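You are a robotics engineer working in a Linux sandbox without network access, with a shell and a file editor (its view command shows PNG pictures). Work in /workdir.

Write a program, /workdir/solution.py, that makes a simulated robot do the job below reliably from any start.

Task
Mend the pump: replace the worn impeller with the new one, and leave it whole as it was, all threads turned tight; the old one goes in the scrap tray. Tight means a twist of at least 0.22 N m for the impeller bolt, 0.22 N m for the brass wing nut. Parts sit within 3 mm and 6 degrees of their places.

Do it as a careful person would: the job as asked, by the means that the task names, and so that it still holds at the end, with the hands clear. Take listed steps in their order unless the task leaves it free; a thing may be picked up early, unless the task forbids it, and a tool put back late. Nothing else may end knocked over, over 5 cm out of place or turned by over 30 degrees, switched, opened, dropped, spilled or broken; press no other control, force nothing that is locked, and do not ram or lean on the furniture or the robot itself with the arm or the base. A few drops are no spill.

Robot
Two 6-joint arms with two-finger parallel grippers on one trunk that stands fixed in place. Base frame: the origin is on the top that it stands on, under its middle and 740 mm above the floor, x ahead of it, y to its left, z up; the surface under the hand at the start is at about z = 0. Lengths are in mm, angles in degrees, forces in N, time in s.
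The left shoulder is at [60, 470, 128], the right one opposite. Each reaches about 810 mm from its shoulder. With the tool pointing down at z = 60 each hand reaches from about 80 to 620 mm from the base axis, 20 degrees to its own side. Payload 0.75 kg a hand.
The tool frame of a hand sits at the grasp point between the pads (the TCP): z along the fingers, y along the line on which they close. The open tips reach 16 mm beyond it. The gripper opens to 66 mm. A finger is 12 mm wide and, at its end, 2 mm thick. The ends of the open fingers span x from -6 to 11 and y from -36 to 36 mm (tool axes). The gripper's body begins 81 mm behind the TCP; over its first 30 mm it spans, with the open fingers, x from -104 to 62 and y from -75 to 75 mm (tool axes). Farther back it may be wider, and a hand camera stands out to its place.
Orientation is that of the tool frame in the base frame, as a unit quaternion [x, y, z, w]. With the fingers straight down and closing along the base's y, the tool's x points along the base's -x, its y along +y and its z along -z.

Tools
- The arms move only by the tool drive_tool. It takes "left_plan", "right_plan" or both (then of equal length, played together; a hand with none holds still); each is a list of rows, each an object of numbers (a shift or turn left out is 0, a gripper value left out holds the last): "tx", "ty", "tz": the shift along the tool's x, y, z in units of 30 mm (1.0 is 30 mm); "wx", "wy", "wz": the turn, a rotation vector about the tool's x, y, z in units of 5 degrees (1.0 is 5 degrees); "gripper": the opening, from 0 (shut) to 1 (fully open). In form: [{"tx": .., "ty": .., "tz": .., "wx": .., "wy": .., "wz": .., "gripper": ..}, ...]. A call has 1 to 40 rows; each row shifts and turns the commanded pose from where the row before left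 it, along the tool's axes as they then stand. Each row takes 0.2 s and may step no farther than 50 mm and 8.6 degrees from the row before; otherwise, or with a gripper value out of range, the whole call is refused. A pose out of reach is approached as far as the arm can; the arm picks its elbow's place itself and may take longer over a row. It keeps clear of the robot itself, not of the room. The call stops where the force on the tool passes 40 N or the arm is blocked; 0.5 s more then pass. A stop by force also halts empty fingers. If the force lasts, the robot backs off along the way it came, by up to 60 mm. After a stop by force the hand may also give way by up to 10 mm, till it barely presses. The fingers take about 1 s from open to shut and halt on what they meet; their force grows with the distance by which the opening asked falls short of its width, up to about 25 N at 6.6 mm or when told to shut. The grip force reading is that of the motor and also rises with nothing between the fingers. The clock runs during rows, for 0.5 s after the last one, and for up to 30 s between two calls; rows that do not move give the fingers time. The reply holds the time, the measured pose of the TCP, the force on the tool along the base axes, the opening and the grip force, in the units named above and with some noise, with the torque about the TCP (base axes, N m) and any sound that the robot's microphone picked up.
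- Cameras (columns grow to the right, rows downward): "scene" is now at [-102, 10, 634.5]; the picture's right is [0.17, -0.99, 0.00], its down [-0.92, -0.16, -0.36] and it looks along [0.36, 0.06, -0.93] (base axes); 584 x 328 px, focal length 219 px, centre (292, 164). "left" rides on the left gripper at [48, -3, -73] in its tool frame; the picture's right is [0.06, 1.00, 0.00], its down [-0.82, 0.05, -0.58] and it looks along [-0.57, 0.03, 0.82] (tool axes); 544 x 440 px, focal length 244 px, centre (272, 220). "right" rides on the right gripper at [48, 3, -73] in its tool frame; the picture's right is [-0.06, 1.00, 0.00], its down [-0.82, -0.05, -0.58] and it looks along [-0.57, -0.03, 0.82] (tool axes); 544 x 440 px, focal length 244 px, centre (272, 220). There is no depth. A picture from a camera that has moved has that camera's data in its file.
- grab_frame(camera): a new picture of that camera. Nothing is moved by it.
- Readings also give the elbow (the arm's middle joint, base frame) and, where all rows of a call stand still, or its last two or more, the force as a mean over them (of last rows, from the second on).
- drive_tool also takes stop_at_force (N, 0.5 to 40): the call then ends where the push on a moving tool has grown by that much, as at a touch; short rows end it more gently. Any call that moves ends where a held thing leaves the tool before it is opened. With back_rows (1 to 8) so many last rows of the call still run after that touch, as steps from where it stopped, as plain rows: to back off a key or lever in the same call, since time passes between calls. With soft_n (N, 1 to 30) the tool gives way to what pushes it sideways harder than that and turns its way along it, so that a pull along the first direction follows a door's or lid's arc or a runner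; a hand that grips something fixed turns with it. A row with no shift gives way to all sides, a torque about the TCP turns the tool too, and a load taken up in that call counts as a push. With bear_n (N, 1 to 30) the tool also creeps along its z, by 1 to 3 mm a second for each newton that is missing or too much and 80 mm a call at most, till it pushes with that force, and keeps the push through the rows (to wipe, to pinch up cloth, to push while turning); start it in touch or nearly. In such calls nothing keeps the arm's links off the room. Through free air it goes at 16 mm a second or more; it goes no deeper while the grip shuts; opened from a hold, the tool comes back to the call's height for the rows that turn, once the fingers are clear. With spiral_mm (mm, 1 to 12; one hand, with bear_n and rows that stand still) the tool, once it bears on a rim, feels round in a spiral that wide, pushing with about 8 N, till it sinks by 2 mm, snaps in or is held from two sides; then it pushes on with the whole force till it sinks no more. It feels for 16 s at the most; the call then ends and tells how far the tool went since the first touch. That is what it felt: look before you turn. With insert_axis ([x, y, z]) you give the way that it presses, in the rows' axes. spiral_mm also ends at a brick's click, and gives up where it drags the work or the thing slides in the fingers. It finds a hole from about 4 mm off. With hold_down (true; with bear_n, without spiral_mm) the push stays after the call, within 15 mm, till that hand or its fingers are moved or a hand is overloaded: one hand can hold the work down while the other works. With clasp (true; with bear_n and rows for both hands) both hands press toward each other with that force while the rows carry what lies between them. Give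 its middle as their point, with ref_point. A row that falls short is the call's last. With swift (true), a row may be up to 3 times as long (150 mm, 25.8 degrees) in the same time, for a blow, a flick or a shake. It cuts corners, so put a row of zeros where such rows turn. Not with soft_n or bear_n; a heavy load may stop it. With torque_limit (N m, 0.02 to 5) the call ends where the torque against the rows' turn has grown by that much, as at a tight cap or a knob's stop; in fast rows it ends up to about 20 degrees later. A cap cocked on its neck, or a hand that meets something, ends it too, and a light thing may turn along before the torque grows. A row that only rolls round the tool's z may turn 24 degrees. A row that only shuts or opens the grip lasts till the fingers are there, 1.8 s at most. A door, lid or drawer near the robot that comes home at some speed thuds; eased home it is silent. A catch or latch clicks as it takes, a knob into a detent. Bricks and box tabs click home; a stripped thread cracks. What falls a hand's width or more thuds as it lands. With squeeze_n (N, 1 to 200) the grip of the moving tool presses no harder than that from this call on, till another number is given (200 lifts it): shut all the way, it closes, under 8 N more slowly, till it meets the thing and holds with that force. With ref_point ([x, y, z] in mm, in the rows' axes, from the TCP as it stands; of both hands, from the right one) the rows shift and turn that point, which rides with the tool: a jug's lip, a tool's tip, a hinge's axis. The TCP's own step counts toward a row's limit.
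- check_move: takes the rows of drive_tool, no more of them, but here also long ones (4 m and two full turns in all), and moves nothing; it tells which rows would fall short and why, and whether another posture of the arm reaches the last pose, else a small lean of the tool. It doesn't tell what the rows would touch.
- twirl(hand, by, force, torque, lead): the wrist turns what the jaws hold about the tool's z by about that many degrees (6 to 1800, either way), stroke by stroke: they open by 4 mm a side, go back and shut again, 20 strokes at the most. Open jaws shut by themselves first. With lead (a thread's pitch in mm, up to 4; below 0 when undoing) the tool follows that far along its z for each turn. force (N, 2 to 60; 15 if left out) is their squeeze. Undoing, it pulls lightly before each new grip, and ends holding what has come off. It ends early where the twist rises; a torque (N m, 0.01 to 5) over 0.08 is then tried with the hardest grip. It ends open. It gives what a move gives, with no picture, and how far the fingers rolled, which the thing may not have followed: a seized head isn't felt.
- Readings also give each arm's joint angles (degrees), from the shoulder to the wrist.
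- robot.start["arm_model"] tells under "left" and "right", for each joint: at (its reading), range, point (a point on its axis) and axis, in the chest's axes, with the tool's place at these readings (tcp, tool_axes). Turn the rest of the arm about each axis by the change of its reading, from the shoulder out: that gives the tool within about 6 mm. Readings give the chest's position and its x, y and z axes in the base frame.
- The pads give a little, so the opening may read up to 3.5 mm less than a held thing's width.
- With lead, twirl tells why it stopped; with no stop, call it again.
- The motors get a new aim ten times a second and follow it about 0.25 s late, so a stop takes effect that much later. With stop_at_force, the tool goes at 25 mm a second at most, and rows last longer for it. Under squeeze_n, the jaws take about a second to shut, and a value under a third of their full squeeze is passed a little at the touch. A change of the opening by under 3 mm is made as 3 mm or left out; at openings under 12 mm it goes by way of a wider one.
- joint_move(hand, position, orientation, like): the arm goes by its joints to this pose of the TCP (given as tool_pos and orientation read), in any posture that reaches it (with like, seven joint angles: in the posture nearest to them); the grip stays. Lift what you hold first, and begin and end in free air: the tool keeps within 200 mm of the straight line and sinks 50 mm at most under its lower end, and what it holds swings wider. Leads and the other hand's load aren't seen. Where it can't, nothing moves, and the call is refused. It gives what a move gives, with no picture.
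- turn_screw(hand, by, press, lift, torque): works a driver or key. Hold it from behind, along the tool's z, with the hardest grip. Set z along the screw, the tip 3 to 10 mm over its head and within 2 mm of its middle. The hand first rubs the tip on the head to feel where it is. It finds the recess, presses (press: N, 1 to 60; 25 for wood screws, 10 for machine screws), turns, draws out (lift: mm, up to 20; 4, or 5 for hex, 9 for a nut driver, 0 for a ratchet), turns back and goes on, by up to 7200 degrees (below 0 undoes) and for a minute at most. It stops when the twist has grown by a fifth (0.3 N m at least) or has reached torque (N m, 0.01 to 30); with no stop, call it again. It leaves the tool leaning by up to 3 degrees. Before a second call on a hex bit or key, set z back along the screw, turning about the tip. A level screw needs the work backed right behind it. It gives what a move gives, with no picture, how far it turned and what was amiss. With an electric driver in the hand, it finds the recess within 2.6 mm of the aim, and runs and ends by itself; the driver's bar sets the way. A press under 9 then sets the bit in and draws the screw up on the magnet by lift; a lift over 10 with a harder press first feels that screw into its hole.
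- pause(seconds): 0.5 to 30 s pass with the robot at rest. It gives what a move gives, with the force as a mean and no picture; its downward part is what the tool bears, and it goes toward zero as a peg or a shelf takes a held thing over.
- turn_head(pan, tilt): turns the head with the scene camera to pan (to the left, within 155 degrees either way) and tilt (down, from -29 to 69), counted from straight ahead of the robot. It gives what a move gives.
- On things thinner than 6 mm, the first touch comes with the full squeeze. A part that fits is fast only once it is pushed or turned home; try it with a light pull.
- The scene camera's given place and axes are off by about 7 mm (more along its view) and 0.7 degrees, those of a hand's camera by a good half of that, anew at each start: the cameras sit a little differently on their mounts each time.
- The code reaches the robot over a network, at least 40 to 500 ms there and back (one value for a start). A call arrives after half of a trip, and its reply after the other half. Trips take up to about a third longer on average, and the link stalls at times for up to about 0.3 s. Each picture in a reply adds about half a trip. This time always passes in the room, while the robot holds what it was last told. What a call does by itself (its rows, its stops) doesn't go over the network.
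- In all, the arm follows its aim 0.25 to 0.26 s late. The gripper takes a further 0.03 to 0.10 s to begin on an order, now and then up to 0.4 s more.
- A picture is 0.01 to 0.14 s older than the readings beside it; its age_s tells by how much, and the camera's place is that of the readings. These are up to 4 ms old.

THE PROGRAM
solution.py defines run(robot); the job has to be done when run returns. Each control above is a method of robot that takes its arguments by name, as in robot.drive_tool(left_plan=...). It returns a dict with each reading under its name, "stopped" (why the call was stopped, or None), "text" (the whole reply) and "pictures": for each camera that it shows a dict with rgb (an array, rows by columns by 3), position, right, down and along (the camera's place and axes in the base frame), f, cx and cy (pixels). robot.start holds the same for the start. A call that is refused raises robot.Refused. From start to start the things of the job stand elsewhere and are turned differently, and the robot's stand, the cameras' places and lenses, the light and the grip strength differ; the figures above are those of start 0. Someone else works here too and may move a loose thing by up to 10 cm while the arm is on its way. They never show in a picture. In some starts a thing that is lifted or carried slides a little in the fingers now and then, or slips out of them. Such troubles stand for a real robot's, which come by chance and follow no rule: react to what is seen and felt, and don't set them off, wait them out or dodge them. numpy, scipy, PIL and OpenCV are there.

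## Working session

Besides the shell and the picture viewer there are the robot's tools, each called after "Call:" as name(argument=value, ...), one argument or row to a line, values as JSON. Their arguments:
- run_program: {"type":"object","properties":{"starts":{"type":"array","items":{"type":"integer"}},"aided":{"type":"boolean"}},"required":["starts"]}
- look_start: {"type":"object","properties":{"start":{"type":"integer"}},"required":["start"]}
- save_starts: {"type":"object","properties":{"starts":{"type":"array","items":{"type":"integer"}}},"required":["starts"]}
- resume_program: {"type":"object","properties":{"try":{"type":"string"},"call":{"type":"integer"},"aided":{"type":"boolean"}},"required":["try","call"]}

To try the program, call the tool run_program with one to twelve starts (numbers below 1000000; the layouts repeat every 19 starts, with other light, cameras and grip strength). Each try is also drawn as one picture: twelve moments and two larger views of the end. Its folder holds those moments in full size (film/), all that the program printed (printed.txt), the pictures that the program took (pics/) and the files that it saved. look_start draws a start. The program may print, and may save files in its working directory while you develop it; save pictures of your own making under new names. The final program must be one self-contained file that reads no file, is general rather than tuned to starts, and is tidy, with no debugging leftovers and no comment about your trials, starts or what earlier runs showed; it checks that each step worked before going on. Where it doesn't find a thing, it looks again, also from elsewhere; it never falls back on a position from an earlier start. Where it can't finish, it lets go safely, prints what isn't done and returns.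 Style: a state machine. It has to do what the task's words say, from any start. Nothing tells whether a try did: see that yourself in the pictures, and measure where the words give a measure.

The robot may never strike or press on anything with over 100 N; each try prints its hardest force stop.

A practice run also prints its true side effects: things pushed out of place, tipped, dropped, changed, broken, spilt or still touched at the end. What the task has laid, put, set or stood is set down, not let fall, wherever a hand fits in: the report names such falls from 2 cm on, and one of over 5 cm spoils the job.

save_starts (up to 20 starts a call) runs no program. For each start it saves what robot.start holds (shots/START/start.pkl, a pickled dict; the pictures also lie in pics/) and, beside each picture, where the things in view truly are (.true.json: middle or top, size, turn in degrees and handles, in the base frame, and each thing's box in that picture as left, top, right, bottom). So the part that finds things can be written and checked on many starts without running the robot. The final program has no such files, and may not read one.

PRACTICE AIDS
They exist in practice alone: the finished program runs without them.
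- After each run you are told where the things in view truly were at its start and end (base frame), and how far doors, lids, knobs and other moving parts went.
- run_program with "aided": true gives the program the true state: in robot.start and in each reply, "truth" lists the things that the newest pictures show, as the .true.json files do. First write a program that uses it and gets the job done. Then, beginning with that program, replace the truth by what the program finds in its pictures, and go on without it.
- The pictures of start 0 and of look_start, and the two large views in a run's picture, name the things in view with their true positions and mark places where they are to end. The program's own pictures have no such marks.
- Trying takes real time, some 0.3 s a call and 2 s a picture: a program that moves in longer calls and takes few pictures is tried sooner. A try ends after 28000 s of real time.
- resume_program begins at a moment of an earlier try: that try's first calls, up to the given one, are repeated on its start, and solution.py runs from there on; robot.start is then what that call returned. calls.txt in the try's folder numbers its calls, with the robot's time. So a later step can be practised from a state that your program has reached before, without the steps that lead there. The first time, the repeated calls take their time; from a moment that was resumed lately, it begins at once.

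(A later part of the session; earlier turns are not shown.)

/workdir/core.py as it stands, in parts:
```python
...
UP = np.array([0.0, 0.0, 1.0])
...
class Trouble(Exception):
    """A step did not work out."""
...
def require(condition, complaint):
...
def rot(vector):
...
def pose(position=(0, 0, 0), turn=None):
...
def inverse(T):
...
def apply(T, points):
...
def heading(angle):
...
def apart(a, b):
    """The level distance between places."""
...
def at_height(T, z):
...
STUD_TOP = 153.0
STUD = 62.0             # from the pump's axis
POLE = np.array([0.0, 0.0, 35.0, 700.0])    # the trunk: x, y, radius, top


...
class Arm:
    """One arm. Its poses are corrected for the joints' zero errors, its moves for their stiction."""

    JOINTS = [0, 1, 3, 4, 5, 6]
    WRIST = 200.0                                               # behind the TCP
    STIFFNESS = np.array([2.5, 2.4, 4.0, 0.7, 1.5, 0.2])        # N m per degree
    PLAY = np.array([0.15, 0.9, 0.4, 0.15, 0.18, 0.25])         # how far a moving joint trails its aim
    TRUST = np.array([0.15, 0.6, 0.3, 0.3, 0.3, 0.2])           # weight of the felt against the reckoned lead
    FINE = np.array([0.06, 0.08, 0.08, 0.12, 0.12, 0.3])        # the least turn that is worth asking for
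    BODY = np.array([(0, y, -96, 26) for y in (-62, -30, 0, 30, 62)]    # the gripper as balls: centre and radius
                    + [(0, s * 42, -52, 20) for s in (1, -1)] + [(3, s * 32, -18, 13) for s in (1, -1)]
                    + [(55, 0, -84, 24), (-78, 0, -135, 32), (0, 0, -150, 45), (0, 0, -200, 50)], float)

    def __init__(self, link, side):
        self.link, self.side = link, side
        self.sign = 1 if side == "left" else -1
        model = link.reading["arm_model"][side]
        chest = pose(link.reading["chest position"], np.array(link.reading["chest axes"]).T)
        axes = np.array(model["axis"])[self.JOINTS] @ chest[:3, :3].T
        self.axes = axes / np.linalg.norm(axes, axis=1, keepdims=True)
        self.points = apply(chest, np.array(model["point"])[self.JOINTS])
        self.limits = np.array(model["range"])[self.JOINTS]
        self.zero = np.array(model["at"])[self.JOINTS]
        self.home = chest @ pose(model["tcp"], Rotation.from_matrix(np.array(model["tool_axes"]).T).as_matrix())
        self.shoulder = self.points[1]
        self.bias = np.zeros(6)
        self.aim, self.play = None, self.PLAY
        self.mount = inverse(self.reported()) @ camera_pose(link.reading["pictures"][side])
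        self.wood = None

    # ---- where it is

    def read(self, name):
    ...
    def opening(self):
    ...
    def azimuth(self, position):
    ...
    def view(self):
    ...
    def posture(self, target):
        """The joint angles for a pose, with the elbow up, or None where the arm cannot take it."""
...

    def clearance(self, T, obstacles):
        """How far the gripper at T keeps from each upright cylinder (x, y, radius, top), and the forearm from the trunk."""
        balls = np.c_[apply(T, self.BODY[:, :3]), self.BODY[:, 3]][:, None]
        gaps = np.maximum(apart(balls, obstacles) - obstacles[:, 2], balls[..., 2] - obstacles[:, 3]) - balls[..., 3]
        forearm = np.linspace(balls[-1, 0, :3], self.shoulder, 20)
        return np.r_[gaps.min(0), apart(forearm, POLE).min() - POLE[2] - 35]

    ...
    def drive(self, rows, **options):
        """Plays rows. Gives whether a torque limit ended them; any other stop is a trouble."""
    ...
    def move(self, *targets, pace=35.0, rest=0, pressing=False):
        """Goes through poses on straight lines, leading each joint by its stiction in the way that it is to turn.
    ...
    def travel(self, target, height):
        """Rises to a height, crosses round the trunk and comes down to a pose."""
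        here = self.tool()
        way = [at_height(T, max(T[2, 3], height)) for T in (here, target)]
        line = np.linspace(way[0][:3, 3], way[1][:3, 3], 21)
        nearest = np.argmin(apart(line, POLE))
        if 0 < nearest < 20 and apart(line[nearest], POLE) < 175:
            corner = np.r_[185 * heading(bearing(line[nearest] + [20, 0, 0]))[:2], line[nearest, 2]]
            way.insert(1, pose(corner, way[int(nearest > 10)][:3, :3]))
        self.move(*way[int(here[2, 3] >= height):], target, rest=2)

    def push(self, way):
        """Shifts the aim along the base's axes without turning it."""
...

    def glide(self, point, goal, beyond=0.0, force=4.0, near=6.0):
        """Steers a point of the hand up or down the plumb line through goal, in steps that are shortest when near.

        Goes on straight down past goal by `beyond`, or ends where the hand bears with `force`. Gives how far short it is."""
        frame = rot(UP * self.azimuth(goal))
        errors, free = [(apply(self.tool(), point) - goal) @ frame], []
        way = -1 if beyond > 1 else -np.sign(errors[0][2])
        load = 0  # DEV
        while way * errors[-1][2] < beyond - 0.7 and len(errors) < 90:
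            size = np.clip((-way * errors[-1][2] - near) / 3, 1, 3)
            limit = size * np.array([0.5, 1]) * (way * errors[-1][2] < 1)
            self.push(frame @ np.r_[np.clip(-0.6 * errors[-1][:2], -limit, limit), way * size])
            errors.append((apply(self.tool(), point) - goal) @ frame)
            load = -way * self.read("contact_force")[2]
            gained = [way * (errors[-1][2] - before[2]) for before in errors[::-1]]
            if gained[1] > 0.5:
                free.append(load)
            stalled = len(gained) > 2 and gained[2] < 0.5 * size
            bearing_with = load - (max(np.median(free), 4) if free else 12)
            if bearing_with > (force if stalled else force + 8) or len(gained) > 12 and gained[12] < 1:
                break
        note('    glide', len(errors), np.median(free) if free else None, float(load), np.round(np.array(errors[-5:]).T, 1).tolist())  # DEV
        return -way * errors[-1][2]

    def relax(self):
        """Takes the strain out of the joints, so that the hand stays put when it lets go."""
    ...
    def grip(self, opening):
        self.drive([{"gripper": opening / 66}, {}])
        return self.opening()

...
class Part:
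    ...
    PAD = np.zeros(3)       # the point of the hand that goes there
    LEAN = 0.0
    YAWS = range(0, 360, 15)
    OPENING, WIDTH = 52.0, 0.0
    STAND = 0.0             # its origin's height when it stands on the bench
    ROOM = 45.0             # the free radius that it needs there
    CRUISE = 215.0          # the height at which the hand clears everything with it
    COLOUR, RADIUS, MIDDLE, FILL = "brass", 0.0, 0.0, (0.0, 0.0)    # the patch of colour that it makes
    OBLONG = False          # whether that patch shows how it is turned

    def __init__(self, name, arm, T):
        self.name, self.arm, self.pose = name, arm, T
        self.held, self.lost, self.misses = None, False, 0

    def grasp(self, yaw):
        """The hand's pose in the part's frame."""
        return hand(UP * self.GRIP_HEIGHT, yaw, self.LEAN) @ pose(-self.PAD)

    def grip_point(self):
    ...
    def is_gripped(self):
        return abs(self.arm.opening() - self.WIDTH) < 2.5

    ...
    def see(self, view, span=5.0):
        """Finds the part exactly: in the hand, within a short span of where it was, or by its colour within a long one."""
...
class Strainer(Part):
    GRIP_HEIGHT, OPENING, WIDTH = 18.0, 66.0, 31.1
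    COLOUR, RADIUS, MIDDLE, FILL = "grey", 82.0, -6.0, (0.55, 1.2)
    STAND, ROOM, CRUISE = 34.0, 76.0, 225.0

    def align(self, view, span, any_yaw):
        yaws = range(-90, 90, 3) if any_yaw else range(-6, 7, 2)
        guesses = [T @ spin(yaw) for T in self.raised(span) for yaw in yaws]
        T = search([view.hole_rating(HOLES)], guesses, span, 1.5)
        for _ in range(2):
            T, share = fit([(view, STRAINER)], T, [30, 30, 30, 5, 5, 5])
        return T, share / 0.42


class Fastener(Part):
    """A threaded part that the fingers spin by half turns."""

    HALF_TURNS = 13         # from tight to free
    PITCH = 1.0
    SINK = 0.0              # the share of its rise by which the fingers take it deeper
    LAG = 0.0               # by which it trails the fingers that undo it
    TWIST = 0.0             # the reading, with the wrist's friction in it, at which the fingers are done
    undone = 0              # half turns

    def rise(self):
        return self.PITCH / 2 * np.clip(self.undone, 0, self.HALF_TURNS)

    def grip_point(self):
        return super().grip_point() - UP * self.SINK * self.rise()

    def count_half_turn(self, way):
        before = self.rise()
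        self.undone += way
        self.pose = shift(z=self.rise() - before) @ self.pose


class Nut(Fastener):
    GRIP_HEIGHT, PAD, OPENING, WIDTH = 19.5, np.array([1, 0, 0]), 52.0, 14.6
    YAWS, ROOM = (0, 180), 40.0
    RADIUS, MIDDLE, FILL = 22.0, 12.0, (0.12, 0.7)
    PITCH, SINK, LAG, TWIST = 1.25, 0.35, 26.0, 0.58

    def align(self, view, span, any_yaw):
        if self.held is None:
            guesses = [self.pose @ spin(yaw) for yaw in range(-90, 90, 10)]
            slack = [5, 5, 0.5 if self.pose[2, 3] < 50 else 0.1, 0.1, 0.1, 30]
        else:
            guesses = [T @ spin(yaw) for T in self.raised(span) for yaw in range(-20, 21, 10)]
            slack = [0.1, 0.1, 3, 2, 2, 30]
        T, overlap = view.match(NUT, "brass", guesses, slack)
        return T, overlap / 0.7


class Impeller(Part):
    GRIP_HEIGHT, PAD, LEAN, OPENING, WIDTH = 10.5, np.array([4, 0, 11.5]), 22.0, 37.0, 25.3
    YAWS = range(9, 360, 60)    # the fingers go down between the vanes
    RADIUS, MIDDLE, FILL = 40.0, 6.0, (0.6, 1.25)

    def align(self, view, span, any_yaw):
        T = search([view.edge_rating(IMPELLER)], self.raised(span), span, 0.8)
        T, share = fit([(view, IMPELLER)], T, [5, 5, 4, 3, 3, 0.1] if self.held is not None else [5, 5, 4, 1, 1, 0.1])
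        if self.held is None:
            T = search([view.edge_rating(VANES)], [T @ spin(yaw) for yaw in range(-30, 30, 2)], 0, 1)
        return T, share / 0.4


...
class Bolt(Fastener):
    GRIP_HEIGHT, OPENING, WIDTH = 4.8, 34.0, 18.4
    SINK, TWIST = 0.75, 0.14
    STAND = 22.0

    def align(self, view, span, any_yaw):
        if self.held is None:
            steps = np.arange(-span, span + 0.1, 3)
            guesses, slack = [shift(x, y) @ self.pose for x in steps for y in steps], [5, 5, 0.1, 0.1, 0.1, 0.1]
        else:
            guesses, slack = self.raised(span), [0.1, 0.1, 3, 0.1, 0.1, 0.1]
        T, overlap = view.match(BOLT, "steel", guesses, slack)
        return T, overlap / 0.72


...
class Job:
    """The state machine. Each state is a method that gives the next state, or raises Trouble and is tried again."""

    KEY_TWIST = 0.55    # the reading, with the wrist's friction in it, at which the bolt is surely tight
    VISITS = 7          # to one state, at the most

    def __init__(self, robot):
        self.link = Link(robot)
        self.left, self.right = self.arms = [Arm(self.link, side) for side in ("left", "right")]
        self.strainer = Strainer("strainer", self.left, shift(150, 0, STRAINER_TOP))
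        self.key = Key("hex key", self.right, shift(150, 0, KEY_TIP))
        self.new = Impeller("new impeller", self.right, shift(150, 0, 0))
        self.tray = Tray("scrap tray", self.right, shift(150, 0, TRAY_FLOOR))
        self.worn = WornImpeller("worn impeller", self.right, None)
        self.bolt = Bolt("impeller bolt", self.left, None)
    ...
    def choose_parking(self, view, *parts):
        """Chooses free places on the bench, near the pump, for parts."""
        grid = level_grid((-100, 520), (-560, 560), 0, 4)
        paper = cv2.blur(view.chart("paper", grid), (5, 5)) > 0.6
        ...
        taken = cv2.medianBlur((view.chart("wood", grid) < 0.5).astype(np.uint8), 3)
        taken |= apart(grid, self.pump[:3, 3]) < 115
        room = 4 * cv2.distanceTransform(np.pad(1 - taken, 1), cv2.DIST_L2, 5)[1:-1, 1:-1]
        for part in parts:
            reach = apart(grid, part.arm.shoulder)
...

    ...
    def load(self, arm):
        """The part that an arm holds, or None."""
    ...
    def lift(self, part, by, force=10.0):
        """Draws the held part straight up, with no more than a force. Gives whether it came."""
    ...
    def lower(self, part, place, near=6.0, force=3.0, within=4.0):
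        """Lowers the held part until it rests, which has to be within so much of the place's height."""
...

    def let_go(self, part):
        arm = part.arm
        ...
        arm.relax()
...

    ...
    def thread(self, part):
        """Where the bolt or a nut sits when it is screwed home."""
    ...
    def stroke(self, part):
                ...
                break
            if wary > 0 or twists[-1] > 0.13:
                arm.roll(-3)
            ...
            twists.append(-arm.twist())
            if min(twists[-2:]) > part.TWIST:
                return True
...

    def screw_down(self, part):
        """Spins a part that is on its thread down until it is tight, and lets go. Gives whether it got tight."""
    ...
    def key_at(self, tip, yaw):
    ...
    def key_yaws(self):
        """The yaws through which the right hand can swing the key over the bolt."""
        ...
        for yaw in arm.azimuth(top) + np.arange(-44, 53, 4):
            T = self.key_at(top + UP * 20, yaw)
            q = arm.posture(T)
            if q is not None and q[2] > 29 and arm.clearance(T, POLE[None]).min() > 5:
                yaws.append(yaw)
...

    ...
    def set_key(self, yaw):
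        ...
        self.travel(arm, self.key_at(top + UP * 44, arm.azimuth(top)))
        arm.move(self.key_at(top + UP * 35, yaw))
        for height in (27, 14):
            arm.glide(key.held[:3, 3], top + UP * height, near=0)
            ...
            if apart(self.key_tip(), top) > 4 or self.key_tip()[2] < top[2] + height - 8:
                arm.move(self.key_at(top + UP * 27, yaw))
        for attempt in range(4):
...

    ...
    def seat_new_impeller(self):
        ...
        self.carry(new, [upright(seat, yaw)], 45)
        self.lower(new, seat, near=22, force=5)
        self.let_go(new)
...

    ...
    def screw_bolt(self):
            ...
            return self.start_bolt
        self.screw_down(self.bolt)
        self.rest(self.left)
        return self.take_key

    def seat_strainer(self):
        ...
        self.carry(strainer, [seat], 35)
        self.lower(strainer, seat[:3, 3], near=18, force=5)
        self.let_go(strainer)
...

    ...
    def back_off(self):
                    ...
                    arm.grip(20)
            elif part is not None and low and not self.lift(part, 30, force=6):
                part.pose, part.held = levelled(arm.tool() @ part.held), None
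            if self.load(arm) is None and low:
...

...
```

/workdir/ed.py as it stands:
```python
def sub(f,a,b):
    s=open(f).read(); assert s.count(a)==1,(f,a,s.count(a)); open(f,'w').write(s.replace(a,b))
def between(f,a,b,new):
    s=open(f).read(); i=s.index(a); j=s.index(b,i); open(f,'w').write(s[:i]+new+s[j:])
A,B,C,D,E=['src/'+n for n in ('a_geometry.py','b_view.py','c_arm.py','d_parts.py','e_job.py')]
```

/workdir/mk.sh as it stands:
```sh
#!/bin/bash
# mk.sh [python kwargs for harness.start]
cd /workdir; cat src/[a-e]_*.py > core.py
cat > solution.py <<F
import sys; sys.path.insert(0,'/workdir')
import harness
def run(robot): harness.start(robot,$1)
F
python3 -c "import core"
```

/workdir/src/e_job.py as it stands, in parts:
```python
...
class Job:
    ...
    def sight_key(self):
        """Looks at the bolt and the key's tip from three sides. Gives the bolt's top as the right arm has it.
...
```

```bash
cd /workdir; ls runs | tail -3; cat runs/060_start53/log.txt | cut -c1-200; tail -22 runs/060_start53/trace.txt | cut -c1-150; echo; tail -8 runs/061_start51/log.txt | cut -c1-200; tail -48 runs/061_start51/trace.txt | cut -d' ' -f1-19
```

```text
059_start51
060_start53
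061_start51
== start_bolt call 710 t 945.4
  see new impeller [190.84   0.41 102.46] 92 0.7 d [-0.26 -0.62  4.46] 1.74
  see impeller bolt [192.8    1.08 178.22] 46 0.9 d [ 0.08 -0.01 -1.06] 1.36
    glide 23 4.85 10.9 [[-0.5, -0.4, -0.6, -0.6, -0.7], [0.2, 0.1, 0.2, 0.2, 0.2], [-0.0, -0.3, -1.5, -1.5, -1.5]]
== screw_bolt call 735 t 969.1
end call 735 t 969.1
714 l 1 ask -0.3 0.1 -3.0 p 195.4 3.1 161.5 F 2.3 -4.6 6.4 M 0.24 0.08 -0.01 o 18.6 27.2 q 74.3 27.8 0.0 63.2 -1.1 90.8 121.1 
715 l 1 ask -0.3 0.4 -3.0 p 195.3 3.8 156.0 F 1.9 -7.4 4.7 M 0.25 0.12 -0.01 o 18.6 27.4 q 74.3 27.8 0.0 64.2 -1.1 90.0 121.1 
716 l 1 ask -0.2 -0.0 -3.0 p 194.9 4.4 152.6 F 2.5 -7.9 4.5 M 0.23 0.09 -0.06 o 18.6 27.4 q 74.3 27.8 0.0 64.8 -1.1 89.5 121.1 
717 l 1 ask 0.0 -0.4 -2.1 p 195.1 3.6 152.0 F 1.5 -5.9 4.9 M 0.26 0.08 -0.01 o 18.6 27.2 q 74.3 27.8 0.0 64.9 -1.1 89.2 121.2 
718 l 1 ask -0.1 0.1 -1.9 p 195.1 4.1 149.7 F 1.9 -7.0 4.4 M 0.26 0.08 0.01 o 18.6 27.4 q 74.3 27.8 0.0 65.4 -1.1 88.9 121.2 
719 l 1 ask -0.1 -0.3 -1.1 p 195.0 3.8 149.1 F 3.0 -6.8 5.4 M 0.26 0.08 -0.02 o 18.6 26.3 q 74.3 27.8 0.0 65.5 -1.1 88.7 121.2 
720 l 1 ask -0.0 -0.1 -1.0 p 194.9 3.6 148.9 F 2.0 -5.6 4.9 M 0.26 0.07 -0.01 o 18.6 27.2 q 74.3 27.8 0.0 65.5 -1.1 88.6 121.2 
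721 l 1 ask 0.0 0.0 -1.0 p 194.5 4.7 145.6 F 3.3 -7.9 4.6 M 0.28 0.12 -0.02 o 18.6 27.2 q 74.3 27.8 0.0 66.1 -1.1 88.2 121.2 
722 l 1 ask 0.2 -0.4 -1.0 p 194.5 4.2 145.3 F 1.9 -6.0 5.2 M 0.32 0.10 -0.01 o 18.6 26.3 q 74.3 27.8 0.0 66.2 -1.1 88.0 121.2 
723 l 1 ask 0.2 -0.3 -1.0 p 194.7 3.8 145.0 F 1.9 -5.8 5.9 M 0.22 0.14 -0.02 o 18.6 27.1 q 74.4 27.8 0.0 66.2 -1.1 87.8 121.3 
724 l 1 ask 0.1 -0.0 -1.0 p 194.6 3.3 144.7 F 1.7 -4.8 5.5 M 0.29 0.10 -0.04 o 18.6 27.6 q 74.4 27.8 0.0 66.3 -1.1 87.7 121.3 
725 l 1 ask 0.2 0.2 -1.0 p 194.4 3.4 143.9 F 0.8 -5.8 5.0 M 0.24 0.07 0.02 o 18.6 27.1 q 74.4 27.8 0.0 66.4 -1.1 87.6 121.3 
726 l 1 ask 0.3 0.2 -1.0 p 194.3 3.5 142.8 F 2.3 -5.9 4.7 M 0.28 0.09 0.02 o 18.6 27.0 q 74.4 27.8 0.0 66.6 -1.1 87.4 121.3 
727 l 1 ask 0.4 0.1 -1.0 p 194.3 3.3 142.5 F 1.0 -1.8 4.0 M 0.24 0.10 -0.03 o 18.6 26.3 q 74.4 27.8 0.0 66.6 -1.1 87.3 121.3 
728 l 1 ask 0.4 0.2 -1.0 p 194.3 3.5 141.0 F 1.2 -5.4 4.8 M 0.27 0.13 0.04 o 18.6 26.9 q 74.4 27.8 0.0 66.9 -1.1 87.1 121.3 
729 l 1 ask 0.4 0.1 -1.0 p 194.3 3.9 140.1 F 1.3 -6.0 5.2 M 0.28 0.10 0.01 o 18.6 27.0 q 74.4 27.9 0.0 67.1 -1.1 86.9 121.3 
730 l 1 ask 0.4 -0.1 -1.0 p 194.7 3.8 138.3 F 1.4 -5.1 4.9 M 0.24 0.08 0.02 o 18.6 26.7 q 74.3 27.9 0.0 67.4 -1.1 86.6 121.3 
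731 l 1 ask 0.1 -0.0 -1.0 p 194.9 4.3 137.3 F 1.4 -6.3 4.8 M 0.28 0.06 0.00 o 18.6 27.1 q 74.3 27.9 0.0 67.6 -1.1 86.4 121.3 
732 l 1 ask 0.0 -0.3 -1.0 p 194.9 4.2 137.0 F -0.4 -1.3 3.5 M 0.29 0.07 0.05 o 18.6 26.6 q 74.3 27.9 0.0 67.6 -1.1 86.3 121.3 
733 l 1 ask -0.0 -0.2 -1.0 p 194.9 4.4 135.8 F 0.2 -2.0 8.4 M 0.24 0.06 0.05 o 18.6 27.0 q 74.3 27.9 0.0 67.7 -1.1 86.3 121.3 
734 l 1 ask 0.0 0.0 -1.0 p 194.9 4.4 135.8 F -1.1 1.5 7.8 M 0.21 0.04 0.05 o 18.6 27.3 q 74.3 27.9 0.0 67.7 -1.1 86.3 121.3 
735 l 1 ask 0.0 0.0 -1.0 p 194.9 4.4 135.8 F 0.2 -1.0 10.9 M 0.28 0.12 0.05 o 18.6 27.4 q 74.3 27.9 0.0 67.8 -1.1 86.3 121.3 

    glide 12 6.1 12.7 [[-0.0, -0.0, 0.1, 0.1, 0.5], [-0.3, -0.3, -0.5, -0.5, -0.5], [4.7, 3.9, 3.0, 2.7, 2.6]]
  see new impeller [131.39 -86.71   0.67] -8 0.2 d [-0.83 -0.12  0.77] 1.89
    glide 10 11.5 12.8 [[-1.0, -0.3, -0.2, -0.4, 0.3], [-0.3, -0.3, -0.4, -0.4, -0.6], [-10.5, -8.2, -5.0, -2.3, -0.0]]
  best -17.23 99
  see new impeller [195.76  95.08 140.35] 32 0.2 d [-0.31  0.91 -0.28] 1.76
    glide 43 3.4 9.3 [[0.7, 0.7, 0.8, 0.7, 0.7], [0.4, 0.4, 0.4, 0.4, 0.3], [0.1, 0.1, 0.1, 0.0, 0.0]]
== check_new_impeller call 779 t 1125.7
end call 779 t 1125.7
731 r 1 ask -0.1 0.3 3.0 p 132.6 -92.4 32.4 F -1.4 -1.5 -12.2 M 0.26 -0.03 0.10
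732 r 1 ask -0.1 0.4 3.0 p 132.9 -91.7 34.7 F 0.2 -0.5 -12.8 M 0.33 -0.05 0.09
733 r 21 ask -24.7 188.3 126.1 p 193.8 91.5 159.5 F 5.5 15.8 3.5 M -0.35 0.03 0.05
735 r 1 ask 0.1 0.3 -3.0 p 194.2 91.7 157.2 F 4.8 14.8 4.0 M -0.38 0.02 0.03
736 r 1 ask -0.1 0.1 -3.0 p 194.4 91.8 155.7 F 3.6 14.0 2.6 M -0.36 0.00 0.05
737 r 1 ask -0.2 0.0 -3.0 p 194.2 91.8 152.1 F 5.5 14.1 4.0 M -0.38 0.02 0.06
738 r 1 ask -0.1 0.0 -3.0 p 194.3 91.7 148.7 F 5.1 14.4 3.2 M -0.34 0.04 0.04
739 r 1 ask -0.2 0.1 -2.5 p 194.6 91.5 146.0 F 4.7 15.0 4.1 M -0.38 0.02 0.03
740 r 1 ask -0.3 0.2 -1.6 p 194.6 91.6 145.8 F 3.9 9.2 2.6 M -0.36 0.05 0.03
741 r 1 ask -0.3 0.2 -1.5 p 194.3 92.1 145.0 F 4.6 14.2 3.4 M -0.38 0.02 0.09
742 r 1 ask -0.1 -0.1 -1.3 p 194.3 92.3 144.8 F 2.7 10.0 2.8 M -0.36 0.03 0.04
743 r 1 ask -0.1 -0.3 -1.2 p 194.0 92.0 142.1 F 5.2 13.0 3.1 M -0.38 0.04 0.10
744 r 1 ask 0.1 -0.1 -1.0 p 194.0 91.9 141.8 F 2.8 7.9 1.7 M -0.38 0.01 0.05
745 r 1 ask 0.1 -0.1 -1.0 p 194.2 92.4 141.6 F 4.4 11.4 3.0 M -0.40 0.04 0.10
746 r 1 ask -0.0 -0.4 -1.0 p 193.8 91.6 138.2 F 5.0 13.2 3.4 M -0.41 0.03 0.08
747 r 1 ask 0.2 0.1 -1.0 p 193.7 91.4 137.9 F 3.6 10.6 1.4 M -0.33 0.03 0.08
748 r 1 ask 0.3 0.3 -1.0 p 193.7 91.7 137.9 F 2.7 10.1 1.4 M -0.37 0.03 0.05
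749 r 1 ask 0.3 0.1 -1.0 p 193.9 92.0 137.7 F 2.3 10.1 3.0 M -0.40 0.06 0.06
750 r 1 ask 0.1 -0.2 -1.0 p 193.9 92.2 137.7 F 2.6 9.9 3.3 M -0.38 0.02 0.08
751 r 1 ask 0.1 -0.3 -1.0 p 194.0 92.2 135.7 F 3.6 12.0 4.1 M -0.34 0.07 0.07
752 r 1 ask 0.1 -0.3 -1.0 p 193.9 92.2 134.5 F 3.9 13.0 3.6 M -0.39 0.08 0.08
753 r 1 ask 0.2 -0.3 -1.0 p 193.4 92.0 132.5 F 4.8 15.6 3.3 M -0.31 0.07 0.06
754 r 1 ask 0.5 -0.2 -1.0 p 193.8 92.1 131.5 F 4.1 16.0 3.1 M -0.33 -0.01 0.04
755 r 1 ask 0.2 -0.3 -1.0 p 193.5 92.2 130.9 F 4.3 16.6 2.8 M -0.32 0.04 0.04
756 r 1 ask 0.4 -0.3 -1.0 p 193.5 92.2 130.7 F 2.9 14.3 2.8 M -0.34 0.02 0.07
757 r 1 ask 0.4 -0.3 -1.0 p 193.8 92.2 129.8 F 3.8 14.8 3.0 M -0.28 0.04 0.07
758 r 1 ask 0.2 -0.3 -1.0 p 193.8 92.2 127.9 F 4.4 19.0 3.7 M -0.26 -0.02 0.05
759 r 1 ask 0.2 -0.4 -1.0 p 193.8 92.2 127.8 F 3.2 17.3 3.0 M -0.26 0.02 0.07
760 r 1 ask 0.3 -0.4 -1.0 p 193.7 91.9 127.2 F 3.9 18.2 3.1 M -0.29 0.03 0.05
761 r 1 ask 0.3 -0.2 -1.0 p 194.0 92.1 124.1 F 4.5 21.6 3.5 M -0.20 0.01 0.07
762 r 1 ask 0.2 -0.4 -1.0 p 193.7 92.0 123.1 F 4.9 21.7 3.0 M -0.24 0.05 0.10
763 r 1 ask 0.3 -0.3 -1.0 p 193.7 92.0 122.6 F 4.3 22.1 3.7 M -0.23 0.01 0.08
764 r 1 ask 0.4 -0.4 -1.0 p 193.7 91.8 121.3 F 6.1 23.9 3.8 M -0.24 0.01 0.05
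765 r 1 ask 0.4 -0.3 -1.0 p 193.8 91.8 120.5 F 5.3 25.9 3.1 M -0.30 0.04 0.06
766 r 1 ask 0.3 -0.3 -1.0 p 193.8 91.8 120.4 F 3.7 22.7 3.1 M -0.28 0.03 0.06
767 r 1 ask 0.3 -0.3 -1.0 p 194.0 91.9 119.2 F 5.3 28.8 5.3 M -0.36 -0.03 0.09
768 r 1 ask 0.2 -0.4 -1.0 p 194.0 91.9 119.2 F 4.7 27.7 5.9 M -0.35 -0.01 0.05
769 r 1 ask 0.2 -0.4 -1.0 p 194.1 91.9 119.2 F 5.7 27.5 7.4 M -0.36 -0.03 0.04
770 r 1 ask 0.2 -0.4 -1.0 p 194.1 91.8 119.2 F 6.6 29.8 7.4 M -0.33 0.02 0.06
771 r 1 ask 0.2 -0.4 -1.0 p 194.1 91.8 119.2 F 3.8 27.5 7.0 M -0.37 -0.03 0.04
772 r 1 ask 0.2 -0.4 -1.0 p 194.2 91.8 119.2 F 5.9 30.5 8.4 M -0.32 -0.04 0.03
773 r 1 ask 0.1 -0.5 -1.0 p 194.2 91.7 119.2 F 5.8 30.5 7.8 M -0.32 -0.04 0.06
774 r 1 ask 0.1 -0.5 -1.0 p 194.2 91.7 119.2 F 5.5 31.8 7.2 M -0.32 -0.04 0.05
775 r 1 ask 0.1 -0.5 -1.0 p 194.2 91.6 119.1 F 6.2 31.6 8.8 M -0.34 -0.03 0.03
776 r 1 ask 0.1 -0.5 -1.0 p 194.3 91.6 119.1 F 5.5 30.7 9.3 M -0.33 -0.07 0.05
777 r 1 ask -7.1 8.0 5.4 p 194.1 91.5 119.0 F 1.7 5.9 0.1 M -0.11 0.12 -0.02
778 r 2 ask 0.0 0.0 0.0 p 193.7 91.7 119.0 F -0.4 0.6 1.2 M -0.06 0.12 0.01
779 r 3 ask -0.1 1.7 56.2 p 192.0 90.6 153.7 F -0.7 -2.7 -8.0 M 0.32 -0.01 -0.06
```

```bash
cd /workdir && sed -n 712,734p runs/058_start53/calls.txt | cut -c1-220; sed -n 198,212p runs/058_start53/log.txt | cut -c1-200
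```

```text
712 949.8 s grab_frame
713 950.7 s drive_tool
714 951.5 s drive_tool
715 952.4 s drive_tool
716 953.2 s drive_tool
717 954.1 s drive_tool
718 954.9 s drive_tool
719 955.7 s drive_tool
720 956.7 s drive_tool
721 957.5 s drive_tool
722 958.3 s drive_tool
723 959.2 s drive_tool
724 960.0 s drive_tool
725 960.8 s drive_tool
726 961.6 s drive_tool
727 962.4 s drive_tool
728 963.3 s drive_tool
729 964.1 s drive_tool
730 964.9 s drive_tool
731 965.9 s drive_tool
732 966.8 s drive_tool
733 967.6 s drive_tool
734 968.5 s drive_tool
  see new impeller [190.85   0.55 102.58] 92 0.5 d [-0.25 -0.49  4.58] 1.69
  see impeller bolt [192.74   1.37 175.23] 46 1.2 d [ 0.11  0.   -1.06] 1.35
   STOP stopped in row 1 (left hand): the force on the tool passed its limit at 40 N (the readings are from after the stop); the commanded pose is now the measured one
TROUBLE Trouble('stopped in row 1 (left hand): the force on the tool passed its limit at 40 N (the readings are from after the stop); the commanded pose is now the measured one')
== start_bolt call 731 t 965.9
    glide 12 6.5 5.9 [[0.1, 0.1, 0.3, -0.1, 0.5], [0.3, 0.1, -0.0, 0.2, 0.0], [-11.3, -8.2, -3.8, -2.2, 1.4]]
  see new impeller [190.73   0.33 102.72] 92 0.7 d [-0.37 -0.71  4.72] 1.63
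  see impeller bolt [192.12   0.46 178.16] 46 0.9 d [0.08 0.13 1.09] 1.34
    glide 25 4.6 9.7 [[-0.2, -0.0, -0.6, -0.6, -0.6], [-0.1, 0.0, -0.2, -0.2, -0.2], [0.7, 0.4, -0.6, -0.6, -0.6]]
== screw_bolt call 771 t 1006.5
    glide 4 5.4 5.5 [[-0.3, -0.7, -0.8, -0.5], [1.2, 1.3, 0.8, 0.9], [-2.1, -2.0, -1.3, 0.2]]
  screw 12 -0.06 18.6 [1.02 1.53 0.65] 
  screw 11 -0.02 18.6 [1.82 2.13 1.12] 
    glide 4 4.2 4.2 [[0.5, 0.5, 0.9, 0.5], [-0.0, -0.0, -0.0, 0.1], [1.1, 1.1, 1.0, -0.6]]
  screw 10 -0.06 18.6 [ 1.42  2.11 -1.08] 
```

```bash
cd /workdir && cat sl.py | head -20; ls runs | awk -F_ '{print $1}' | uniq -c | tail -16 | tr '\n' ' '; echo; for d in runs/04[5-9]_* runs/05[0-8]_*; do [ -f $d/log.txt ] && awk -v d=$(basename $d) '/^==/{st=$2; c=$4} /left the tool|slipped out/ && /TROUBLE/{print d, st, c, substr($0,17,70)}' $d/log.txt; done; echo; for d in runs/058_*; do awk -v d=$(basename $d) '/^==/{st=$2} st=="screw_bolt" && /screw|tight/{l=l" | "$1" "$2" "$3" "$4} END{n=split(l,a,"|"); s=""; for(i=n-4;i<=n;i++) s=s a[i]; print d, s}' $d/log.txt | cut -c1-170; done
```

```text
import sys,re,glob
for f in sorted(glob.glob(f'runs/{sys.argv[1]}*/log.txt')):
    L=[re.sub(' +',' ',l.strip()).replace('[',' ').replace(']',' ') for l in open(f)]; st='';o=[]
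    for i,l in enumerate(L):
        if l.startswith('=='): st=l.split()[1]; first=True
        if l.startswith('see'):
            m=re.match(r'see ([a-z ]+?) +([-\d.]+) +([-\d.]+) +([-\d.]+) .* d +([-\d.]+) +([-\d.]+) +([-\d.]+)',l); nm=m.group(1); z=float(m.group(4))
            if (st=='park_nut' and z>15) or (st=='park_strainer' and z>50) or (st=='scrap_worn_impeller' and z>40) or (st=='seat_new_impeller' and z>120) or (st=='start_bolt' and 'bolt' in nm) or (st=='seat_strainer' and z>160) or (st=='start_nut' and z>160): o.append(f"{nm.split()[-1][:4]}({float(m.group(5)):.0f},{float(m.group(6)):.0f},{float(m.group(7)):.1f})")
    print(f.split('/')[1][4:],' '.join(o))
      1 046       1 047       1 048       1 049       1 050       6 051      12 052       1 053      12 054      12 055       1 056       5 057      12 058       1 059       1 060       1 061 
052_start2 park_strainer 326 in row 7 (left hand): the held thing left the tool; the commanded pose
054_start20 seat_new_impeller 765 impeller has slipped out of the fingers
054_start20 seat_new_impeller 798 in row 1 (right hand): the held thing left the tool; the commanded pos
054_start34 scrap_worn_impeller 824 in row 1 (right hand): the held thing left the tool; the commanded pos
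055_start25 scrap_worn_impeller 668 in row 18 (right hand): the held thing left the tool; the commanded po
058_start47 screw_bolt 756 'stopped in row 1 (left hand): the held thing left the tool; the comma
058_start53 start_nut 1138 'stopped in row 1 (left hand): the held thing left the tool; the comma
058_start55 seat_new_impeller 694 'stopped in row 4 (right hand): the held thing left the tool; the comm
058_start55 seat_new_impeller 936 'stopped in row 22 (right hand): the held thing left the tool; the com

058_start38  screw 3 -0.04 18.4  screw 2 -0.02 18.4  tight -0.31 18.4 166.63  tight -0.27 18.3 165.81  screw 1 -0.27 18.3
058_start39  screw 4 -0.03 18.5  screw 3 -0.04 18.5  tight -0.3 18.5 5.96  tight -0.29 18.5 4.73  screw 2 -0.29 18.5
058_start40  screw 4 -0.07 18.5  screw 3 -0.07 18.5  tight -0.26 18.5 5.31  tight -0.22 18.2 4.16  screw 2 -0.22 18.2
058_start41  screw 4 -0.07 18.5  screw 3 -0.05 18.5  tight -0.26 18.5 10.61  tight -0.26 18.5 9.49  screw 2 -0.26 18.5
058_start44  screw 4 -0.02 18.6  screw 3 -0.04 18.6  tight -0.29 18.6 6.65  tight -0.23 18.6 5.65  screw 2 -0.23 18.6
058_start46  screw 3 -0.07 18.4  screw 2 -0.11 18.4  tight -0.32 18.4 162.74  tight -0.23 18.4 162.15  screw 1 -0.23 18.4
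058_start47  == screw_bolt call 916  == screw_bolt call 934  == screw_bolt call 936  == screw_bolt call 938  == screw_bolt call 940
058_start48  screw 2 0.04 18.4  tight -0.14 18.4 179.17  tight -0.2 18.4 177.54  tight -0.22 18.4 174.84  screw 1 -0.22 18.4
058_start50  screw 3 -0.02 18.5  screw 2 0.18 18.5  tight -0.3 18.5 181.54  tight -0.25 18.5 180.78  screw 1 -0.25 18.5
058_start51  screw 4 -0.05 18.7  screw 3 -0.03 18.7  tight -0.26 18.4 5.9  tight -0.26 18.4 4.54  screw 2 -0.26 18.4
058_start53  tight -0.23 18.6 4.31  screw 2 -0.23 18.6  tight -0.19 18.6 178.91  tight -0.17 18.6 177.97  screw 1 -0.17 18.6
058_start55 
```

```bash
cd /workdir && cp -r src src_058 && cat > e8.py <<'EOF'
from ed import *
# shut state
sub(C,"""        self.wood = None

    # ---- where it is""","""        self.wood, self.shut = None, False

    # ---- where it is""")
sub(C,"""        self.drive([{"gripper": opening / 66}, {}])
        return""","""        self.shut = opening == 0
        self.drive([{"gripper": opening / 66}, {}])
        return""")
sub(D,"return abs(self.arm.opening() - self.WIDTH) < 2.5","return self.arm.shut and abs(self.arm.opening() - self.WIDTH) < 2.5")
# reach-aware rising
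sub(C,"""    def clearance(self, T, obstacles):""","""    def drawn_in(self, T):
        \"\"\"The pose, brought toward the shoulder as far as it takes for the elbow to stay bent.\"\"\"
        for way in range(0, 80, 8):
            nearer = pose(-way * heading(self.azimuth(T[:3, 3]))) @ T
            q = self.posture(nearer)
            if q is not None and q[2] > self.BEND - 5:
                return nearer
        return T

    def clearance(self, T, obstacles):""")
sub(C,"""    WRIST = 200.0                                               # behind the TCP
""","""    WRIST = 200.0                                               # behind the TCP
    BEND = 28.0                                                 # of the elbow, at the least, for fine work
""")
sub(C,"way = [at_height(T, max(T[2, 3], height)) for T in (here, target)]","way = [self.drawn_in(at_height(T, height)) if T[2, 3] < height else T for T in (here, target)]")
# glide
sub(C,"""    def glide(self, point, goal, beyond=0.0, force=4.0, near=6.0):
        \"\"\"Steers a point of the hand up or down the plumb line through goal, in steps that are shortest when near.

        Goes on straight down past goal by `beyond`, or ends where the hand bears with `force`. Gives how far short it is.\"\"\"""",
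"""    def glide(self, point, goal, beyond=0.0, force=4.0, near=6.0, guided=-1.0):
        \"\"\"Steers a point of the hand up or down the plumb line through goal, in steps that are shortest when near.

        From `guided` before the goal it steers no more. Goes on past goal by `beyond`, or ends where the hand
        bears with `force`. Gives how far short of the goal it is.\"\"\"""")
sub(C,"""            limit = size * np.array([0.5, 1]) * (way * errors[-1][2] < 1)
            self.push(frame @ np.r_[np.clip(-0.6 * errors[-1][:2], -limit, limit), way * size])
""","""            limit = size * np.array([0.5, 1]) * (-way * errors[-1][2] > guided)
            pushed = (self.read("contact_force") @ frame)[:2]
            steer = np.where(abs(pushed) > 26, np.sign(pushed), np.clip(-0.6 * errors[-1][:2], -limit, limit))
            self.push(frame @ np.r_[steer, way * size])
""")
sub(E,"""    def let_go(self, part):""","""    def slip_over(self, part, seat):
        \"\"\"Lowers the held part over the shaft or the studs, and feels round if it comes down on top of them.\"\"\"
        arm, frame = part.arm, rot(UP * part.arm.azimuth(seat))
        for offset in self.NUDGES:
            goal = seat + frame @ np.r_[offset, 0]
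            short = arm.glide(part.held[:3, 3], goal, beyond=9, force=5, near=part.GUIDED + 7, guided=part.GUIDED)
            require(part.is_gripped(), f"the {part.name} has slipped out of the fingers")
            if short < 4:
                return
            require(self.lift(part, part.GUIDED + 12 - short), f"the {part.name} sticks above its place")
            part.see(arm.view())
        raise Trouble(f"the {part.name} does not go down to its place")

    def let_go(self, part):""")
sub(E,"""    VISITS = 7          # to one state, at the most
""","""    VISITS = 7          # to one state, at the most
    NUDGES = [(0.3, 0.3), (1.6, 1.0), (-1.2, 1.2), (-1.0, -1.2), (1.4, -1.2)]   # outward and sideways
""")
sub(E,"self.lower(new, seat, near=22, force=5)","self.slip_over(new, seat)")
sub(E,"self.lower(strainer, seat[:3, 3], near=18, force=5)","self.slip_over(strainer, seat[:3, 3])")
sub(D,"""    OBLONG = False          # whether that patch shows how it is turned
""","""    OBLONG = False          # whether that patch shows how it is turned
    GUIDED = 0.0            # the height above its seat from which the shaft or the studs lead it
""")
sub(D,"STAND, ROOM, CRUISE = 34.0, 76.0, 225.0","STAND, ROOM, CRUISE, GUIDED = 34.0, 76.0, 225.0, 10.0")
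sub(D,"""    RADIUS, MIDDLE, FILL = 40.0, 6.0, (0.6, 1.25)
""","""    RADIUS, MIDDLE, FILL = 40.0, 6.0, (0.6, 1.25)
    GUIDED = 15.0
""")
sub(D,"return T, share / 0.42","return T, share / 0.3")
# bolt
sub(D,"""    SINK, TWIST = 0.75, 0.14
    STAND = 22.0
""","""    COLOUR, RADIUS, MIDDLE, FILL = "steel", 10.0, -6.0, (0.6, 1.25)
    SINK, STAND = 0.75, 22.0

    def is_tight(self, twist):
        \"\"\"Finger-tight will do. The fingers slip off the round collar soon after it has come home.\"\"\"
        return twist > (0.14 if self.undone > 2 else 0.095)
""")
sub(D,"""    TWIST = 0.0             # the reading, with the wrist's friction in it, at which the fingers are done
""","")
sub(D,"""    PITCH, SINK, LAG, TWIST = 1.25, 0.35, 26.0, 0.58
""","""    PITCH, SINK, LAG = 1.25, 0.35, 26.0

    def is_tight(self, twist):
        \"\"\"The reading has the wrist's friction in it.\"\"\"
        return twist > 0.58
""")
sub(E,"if min(twists[-2:]) > part.TWIST:","if part.is_tight(min(twists[-2:])):")
sub(E,"if wary > 0 or twists[-1] > 0.13:","if wary > 0 or twists[-1] > 0.13 or part.is_tight(twists[-1]):")
sub(E,"""        self.screw_down(self.bolt)
""","""        if self.bolt.undone > 1:
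            self.screw_down(self.bolt)
""")
# key
sub(E,"""            T = self.key_at(top + UP * 20, yaw)
            q = arm.posture(T)
            if q is not None and q[2] > 29 and""","""            T = self.key_at(top + UP * 22, yaw)
            q = arm.posture(T)
            if q is not None and q[2] > arm.BEND and""")
sub(E,"""        arm.move(self.key_at(top + UP * 35, yaw))
        for height in (27, 14):""","""        arm.move(self.key_at(top + UP * 35, arm.azimuth(top)), self.key_at(top + UP * 28, yaw))
        for height in (22, 14):""")
sub(E,"arm.move(self.key_at(top + UP * 27, yaw))","arm.move(self.key_at(top + UP * 24, yaw))")
sub(E,"""            elif part is not None and low and not self.lift(part, 30, force=6):
                part.pose""","""            elif part is self.key:
                arm.relax()
                self.lift(part, 12 * low)
            elif part is not None and low and not self.lift(part, 30, force=6):
                part.pose""")
# board
sub(E,"""        taken |= apart(grid, self.pump[:3, 3]) < 115
""","""        taken |= np.all(np.abs(apply(inverse(self.pump), grid)[..., :2]) < BOARD, axis=-1)
        taken |= apart(grid, self.pump[:3, 3]) < 115
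""")
sub(A,"""STUD = 62.0             # from the pump's axis
""","""STUD = 62.0             # from the pump's axis
BOARD = (98.0, 82.0)    # how far the board under the pump reaches, along and across the studs
""")
EOF
python3 e8.py && ./mk.sh "" && cat > t88.py <<'EOF'
import pickle,glob,numpy as np,core
from core import *
for r in ('058_start38','058_start51','058_start39','058_start53'):
    f=sorted(glob.glob(f'runs/{r}/cp*_loosen_bolt.pkl'))[0]; j,_=pickle.load(open(f,'rb'))
    a=j.right; top=j.thread(j.bolt)[:3,3]; az=a.azimuth(top)
    print(r,j.pump[:2,3].round(),round(az), np.round(np.array(j.key_yaws())[[0,-1]]-az), j.key.held[:3,3].round())
    for h in (0,22,28,35):
        print('  ',h,[None if (q:=a.posture(j.key_at(top+UP*h,az+d))) is None else round(q[2]) for d in range(-44,53,8)])
    print('  pole',[round(a.clearance(j.key_at(top+UP*22,az+d),POLE[None]).min()) for d in range(-44,53,8)])
EOF
python3 t88.py
```

```text
058_start38 [138.  98.] 82 [-20.  52.] [53.  2. 90.]
   0 [46, 52, 56, 58, 60, 61, 61, 60, 58, 55, 51, 46, 39]
   22 [39, 45, 49, 53, 55, 56, 56, 55, 52, 49, 45, 38, 28]
   28 [36, 43, 48, 51, 53, 54, 54, 53, 51, 47, 43, 36, 24]
   35 [33, 40, 45, 49, 51, 52, 52, 51, 48, 45, 40, 32, 14]
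  pole [-16, -12, -4, 7, 19, 32, 30, 31, 35, 41, 49, 58, 68]
058_start51 [194.  98.] 77 [-32.  40.] [55. -2. 91.]
   0 [42, 48, 52, 55, 56, 57, 57, 55, 53, 50, 45, 38, 26]
   22 [33, 40, 45, 49, 50, 51, 51, 49, 47, 42, 36, 26, None]
   28 [30, 38, 43, 47, 49, 49, 49, 47, 45, 40, 33, 21, None]
   35 [25, 35, 40, 44, 46, 47, 47, 45, 42, 37, 30, None, None]
  pole [33, 38, 47, 57, 70, 80, 79, 81, 86, 92, 99, 108, 118]
058_start39 [134.  99.] 83 [-16.  48.] [53. -0. 91.]
   0 [45, 50, 54, 57, 59, 60, 60, 59, 57, 54, 50, 44, 37]
   22 [37, 43, 48, 51, 53, 54, 54, 53, 51, 48, 43, 36, 25]
   28 [34, 41, 46, 49, 51, 53, 52, 51, 49, 46, 41, 33, 19]
   35 [30, 38, 43, 47, 49, 50, 50, 49, 47, 43, 38, 29, None]
  pole [-17, -14, -6, 4, 17, 30, 28, 28, 32, 38, 45, 55, 65]
058_start53 [191.   1.] 74 [-20.  52.] [54. -2. 91.]
   0 [78, 81, 83, 85, 86, 87, 87, 86, 85, 83, 81, 78, 74]
   22 [73, 76, 79, 81, 82, 83, 83, 82, 81, 79, 76, 73, 70]
   28 [72, 75, 78, 80, 81, 82, 82, 81, 80, 78, 75, 72, 68]
   35 [70, 74, 76, 78, 79, 80, 80, 79, 78, 76, 74, 70, 67]
  pole [30, 42, 51, 50, 53, 57, 64, 72, 82, 92, 103, 114, 123]
```

```bash
cd /workdir && cat > e9.py <<'EOF'
from ed import *
between(E,"    def key_yaws(self):","    def sight_key(self):",'''    def key_yaws(self):
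        """The yaws through which the right hand swings the key: those that keep it best in reach and off the trunk."""
        arm, top, margins = self.right, self.thread(self.bolt)[:3, 3], {}
        for yaw in arm.azimuth(top) + np.arange(-44, 53, 4):
            T = self.key_at(top + UP * 22, yaw)
            q = arm.posture(T)
            if q is not None:
                margins[yaw] = min(q[2] - arm.BEND, arm.clearance(T, POLE[None]).min() - 5)
        yaws = [yaw for yaw in sorted(margins, key=margins.get)[-19:] if margins[yaw] > 0]
        require(len(yaws) > 10, "the key cannot be swung far enough")
        return np.arange(min(yaws), max(yaws) + 1, 4)

''')
EOF
cat ed.py; python3 e9.py && ./mk.sh "" && python3 t88.py | grep start; grep -n "def sight_key" src/e_job.py
```

```text
def sub(f,a,b):
    s=open(f).read(); assert s.count(a)==1,(f,a,s.count(a)); open(f,'w').write(s.replace(a,b))
def between(f,a,b,new):
    s=open(f).read(); i=s.index(a); j=s.index(b,i); open(f,'w').write(s[:i]+new+s[j:])
A,B,C,D,E=['src/'+n for n in ('a_geometry.py','b_view.py','c_arm.py','d_parts.py','e_job.py')]
058_start38 [138.  98.] 82 [-20.  52.] [53.  2. 90.]
058_start51 [194.  98.] 77 [-40.  32.] [55. -2. 91.]
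058_start39 [134.  99.] 83 [-16.  48.] [53. -0. 91.]
058_start53 [191.   1.] 74 [-28.  44.] [54. -2. 91.]
403:    def sight_key(self):
```

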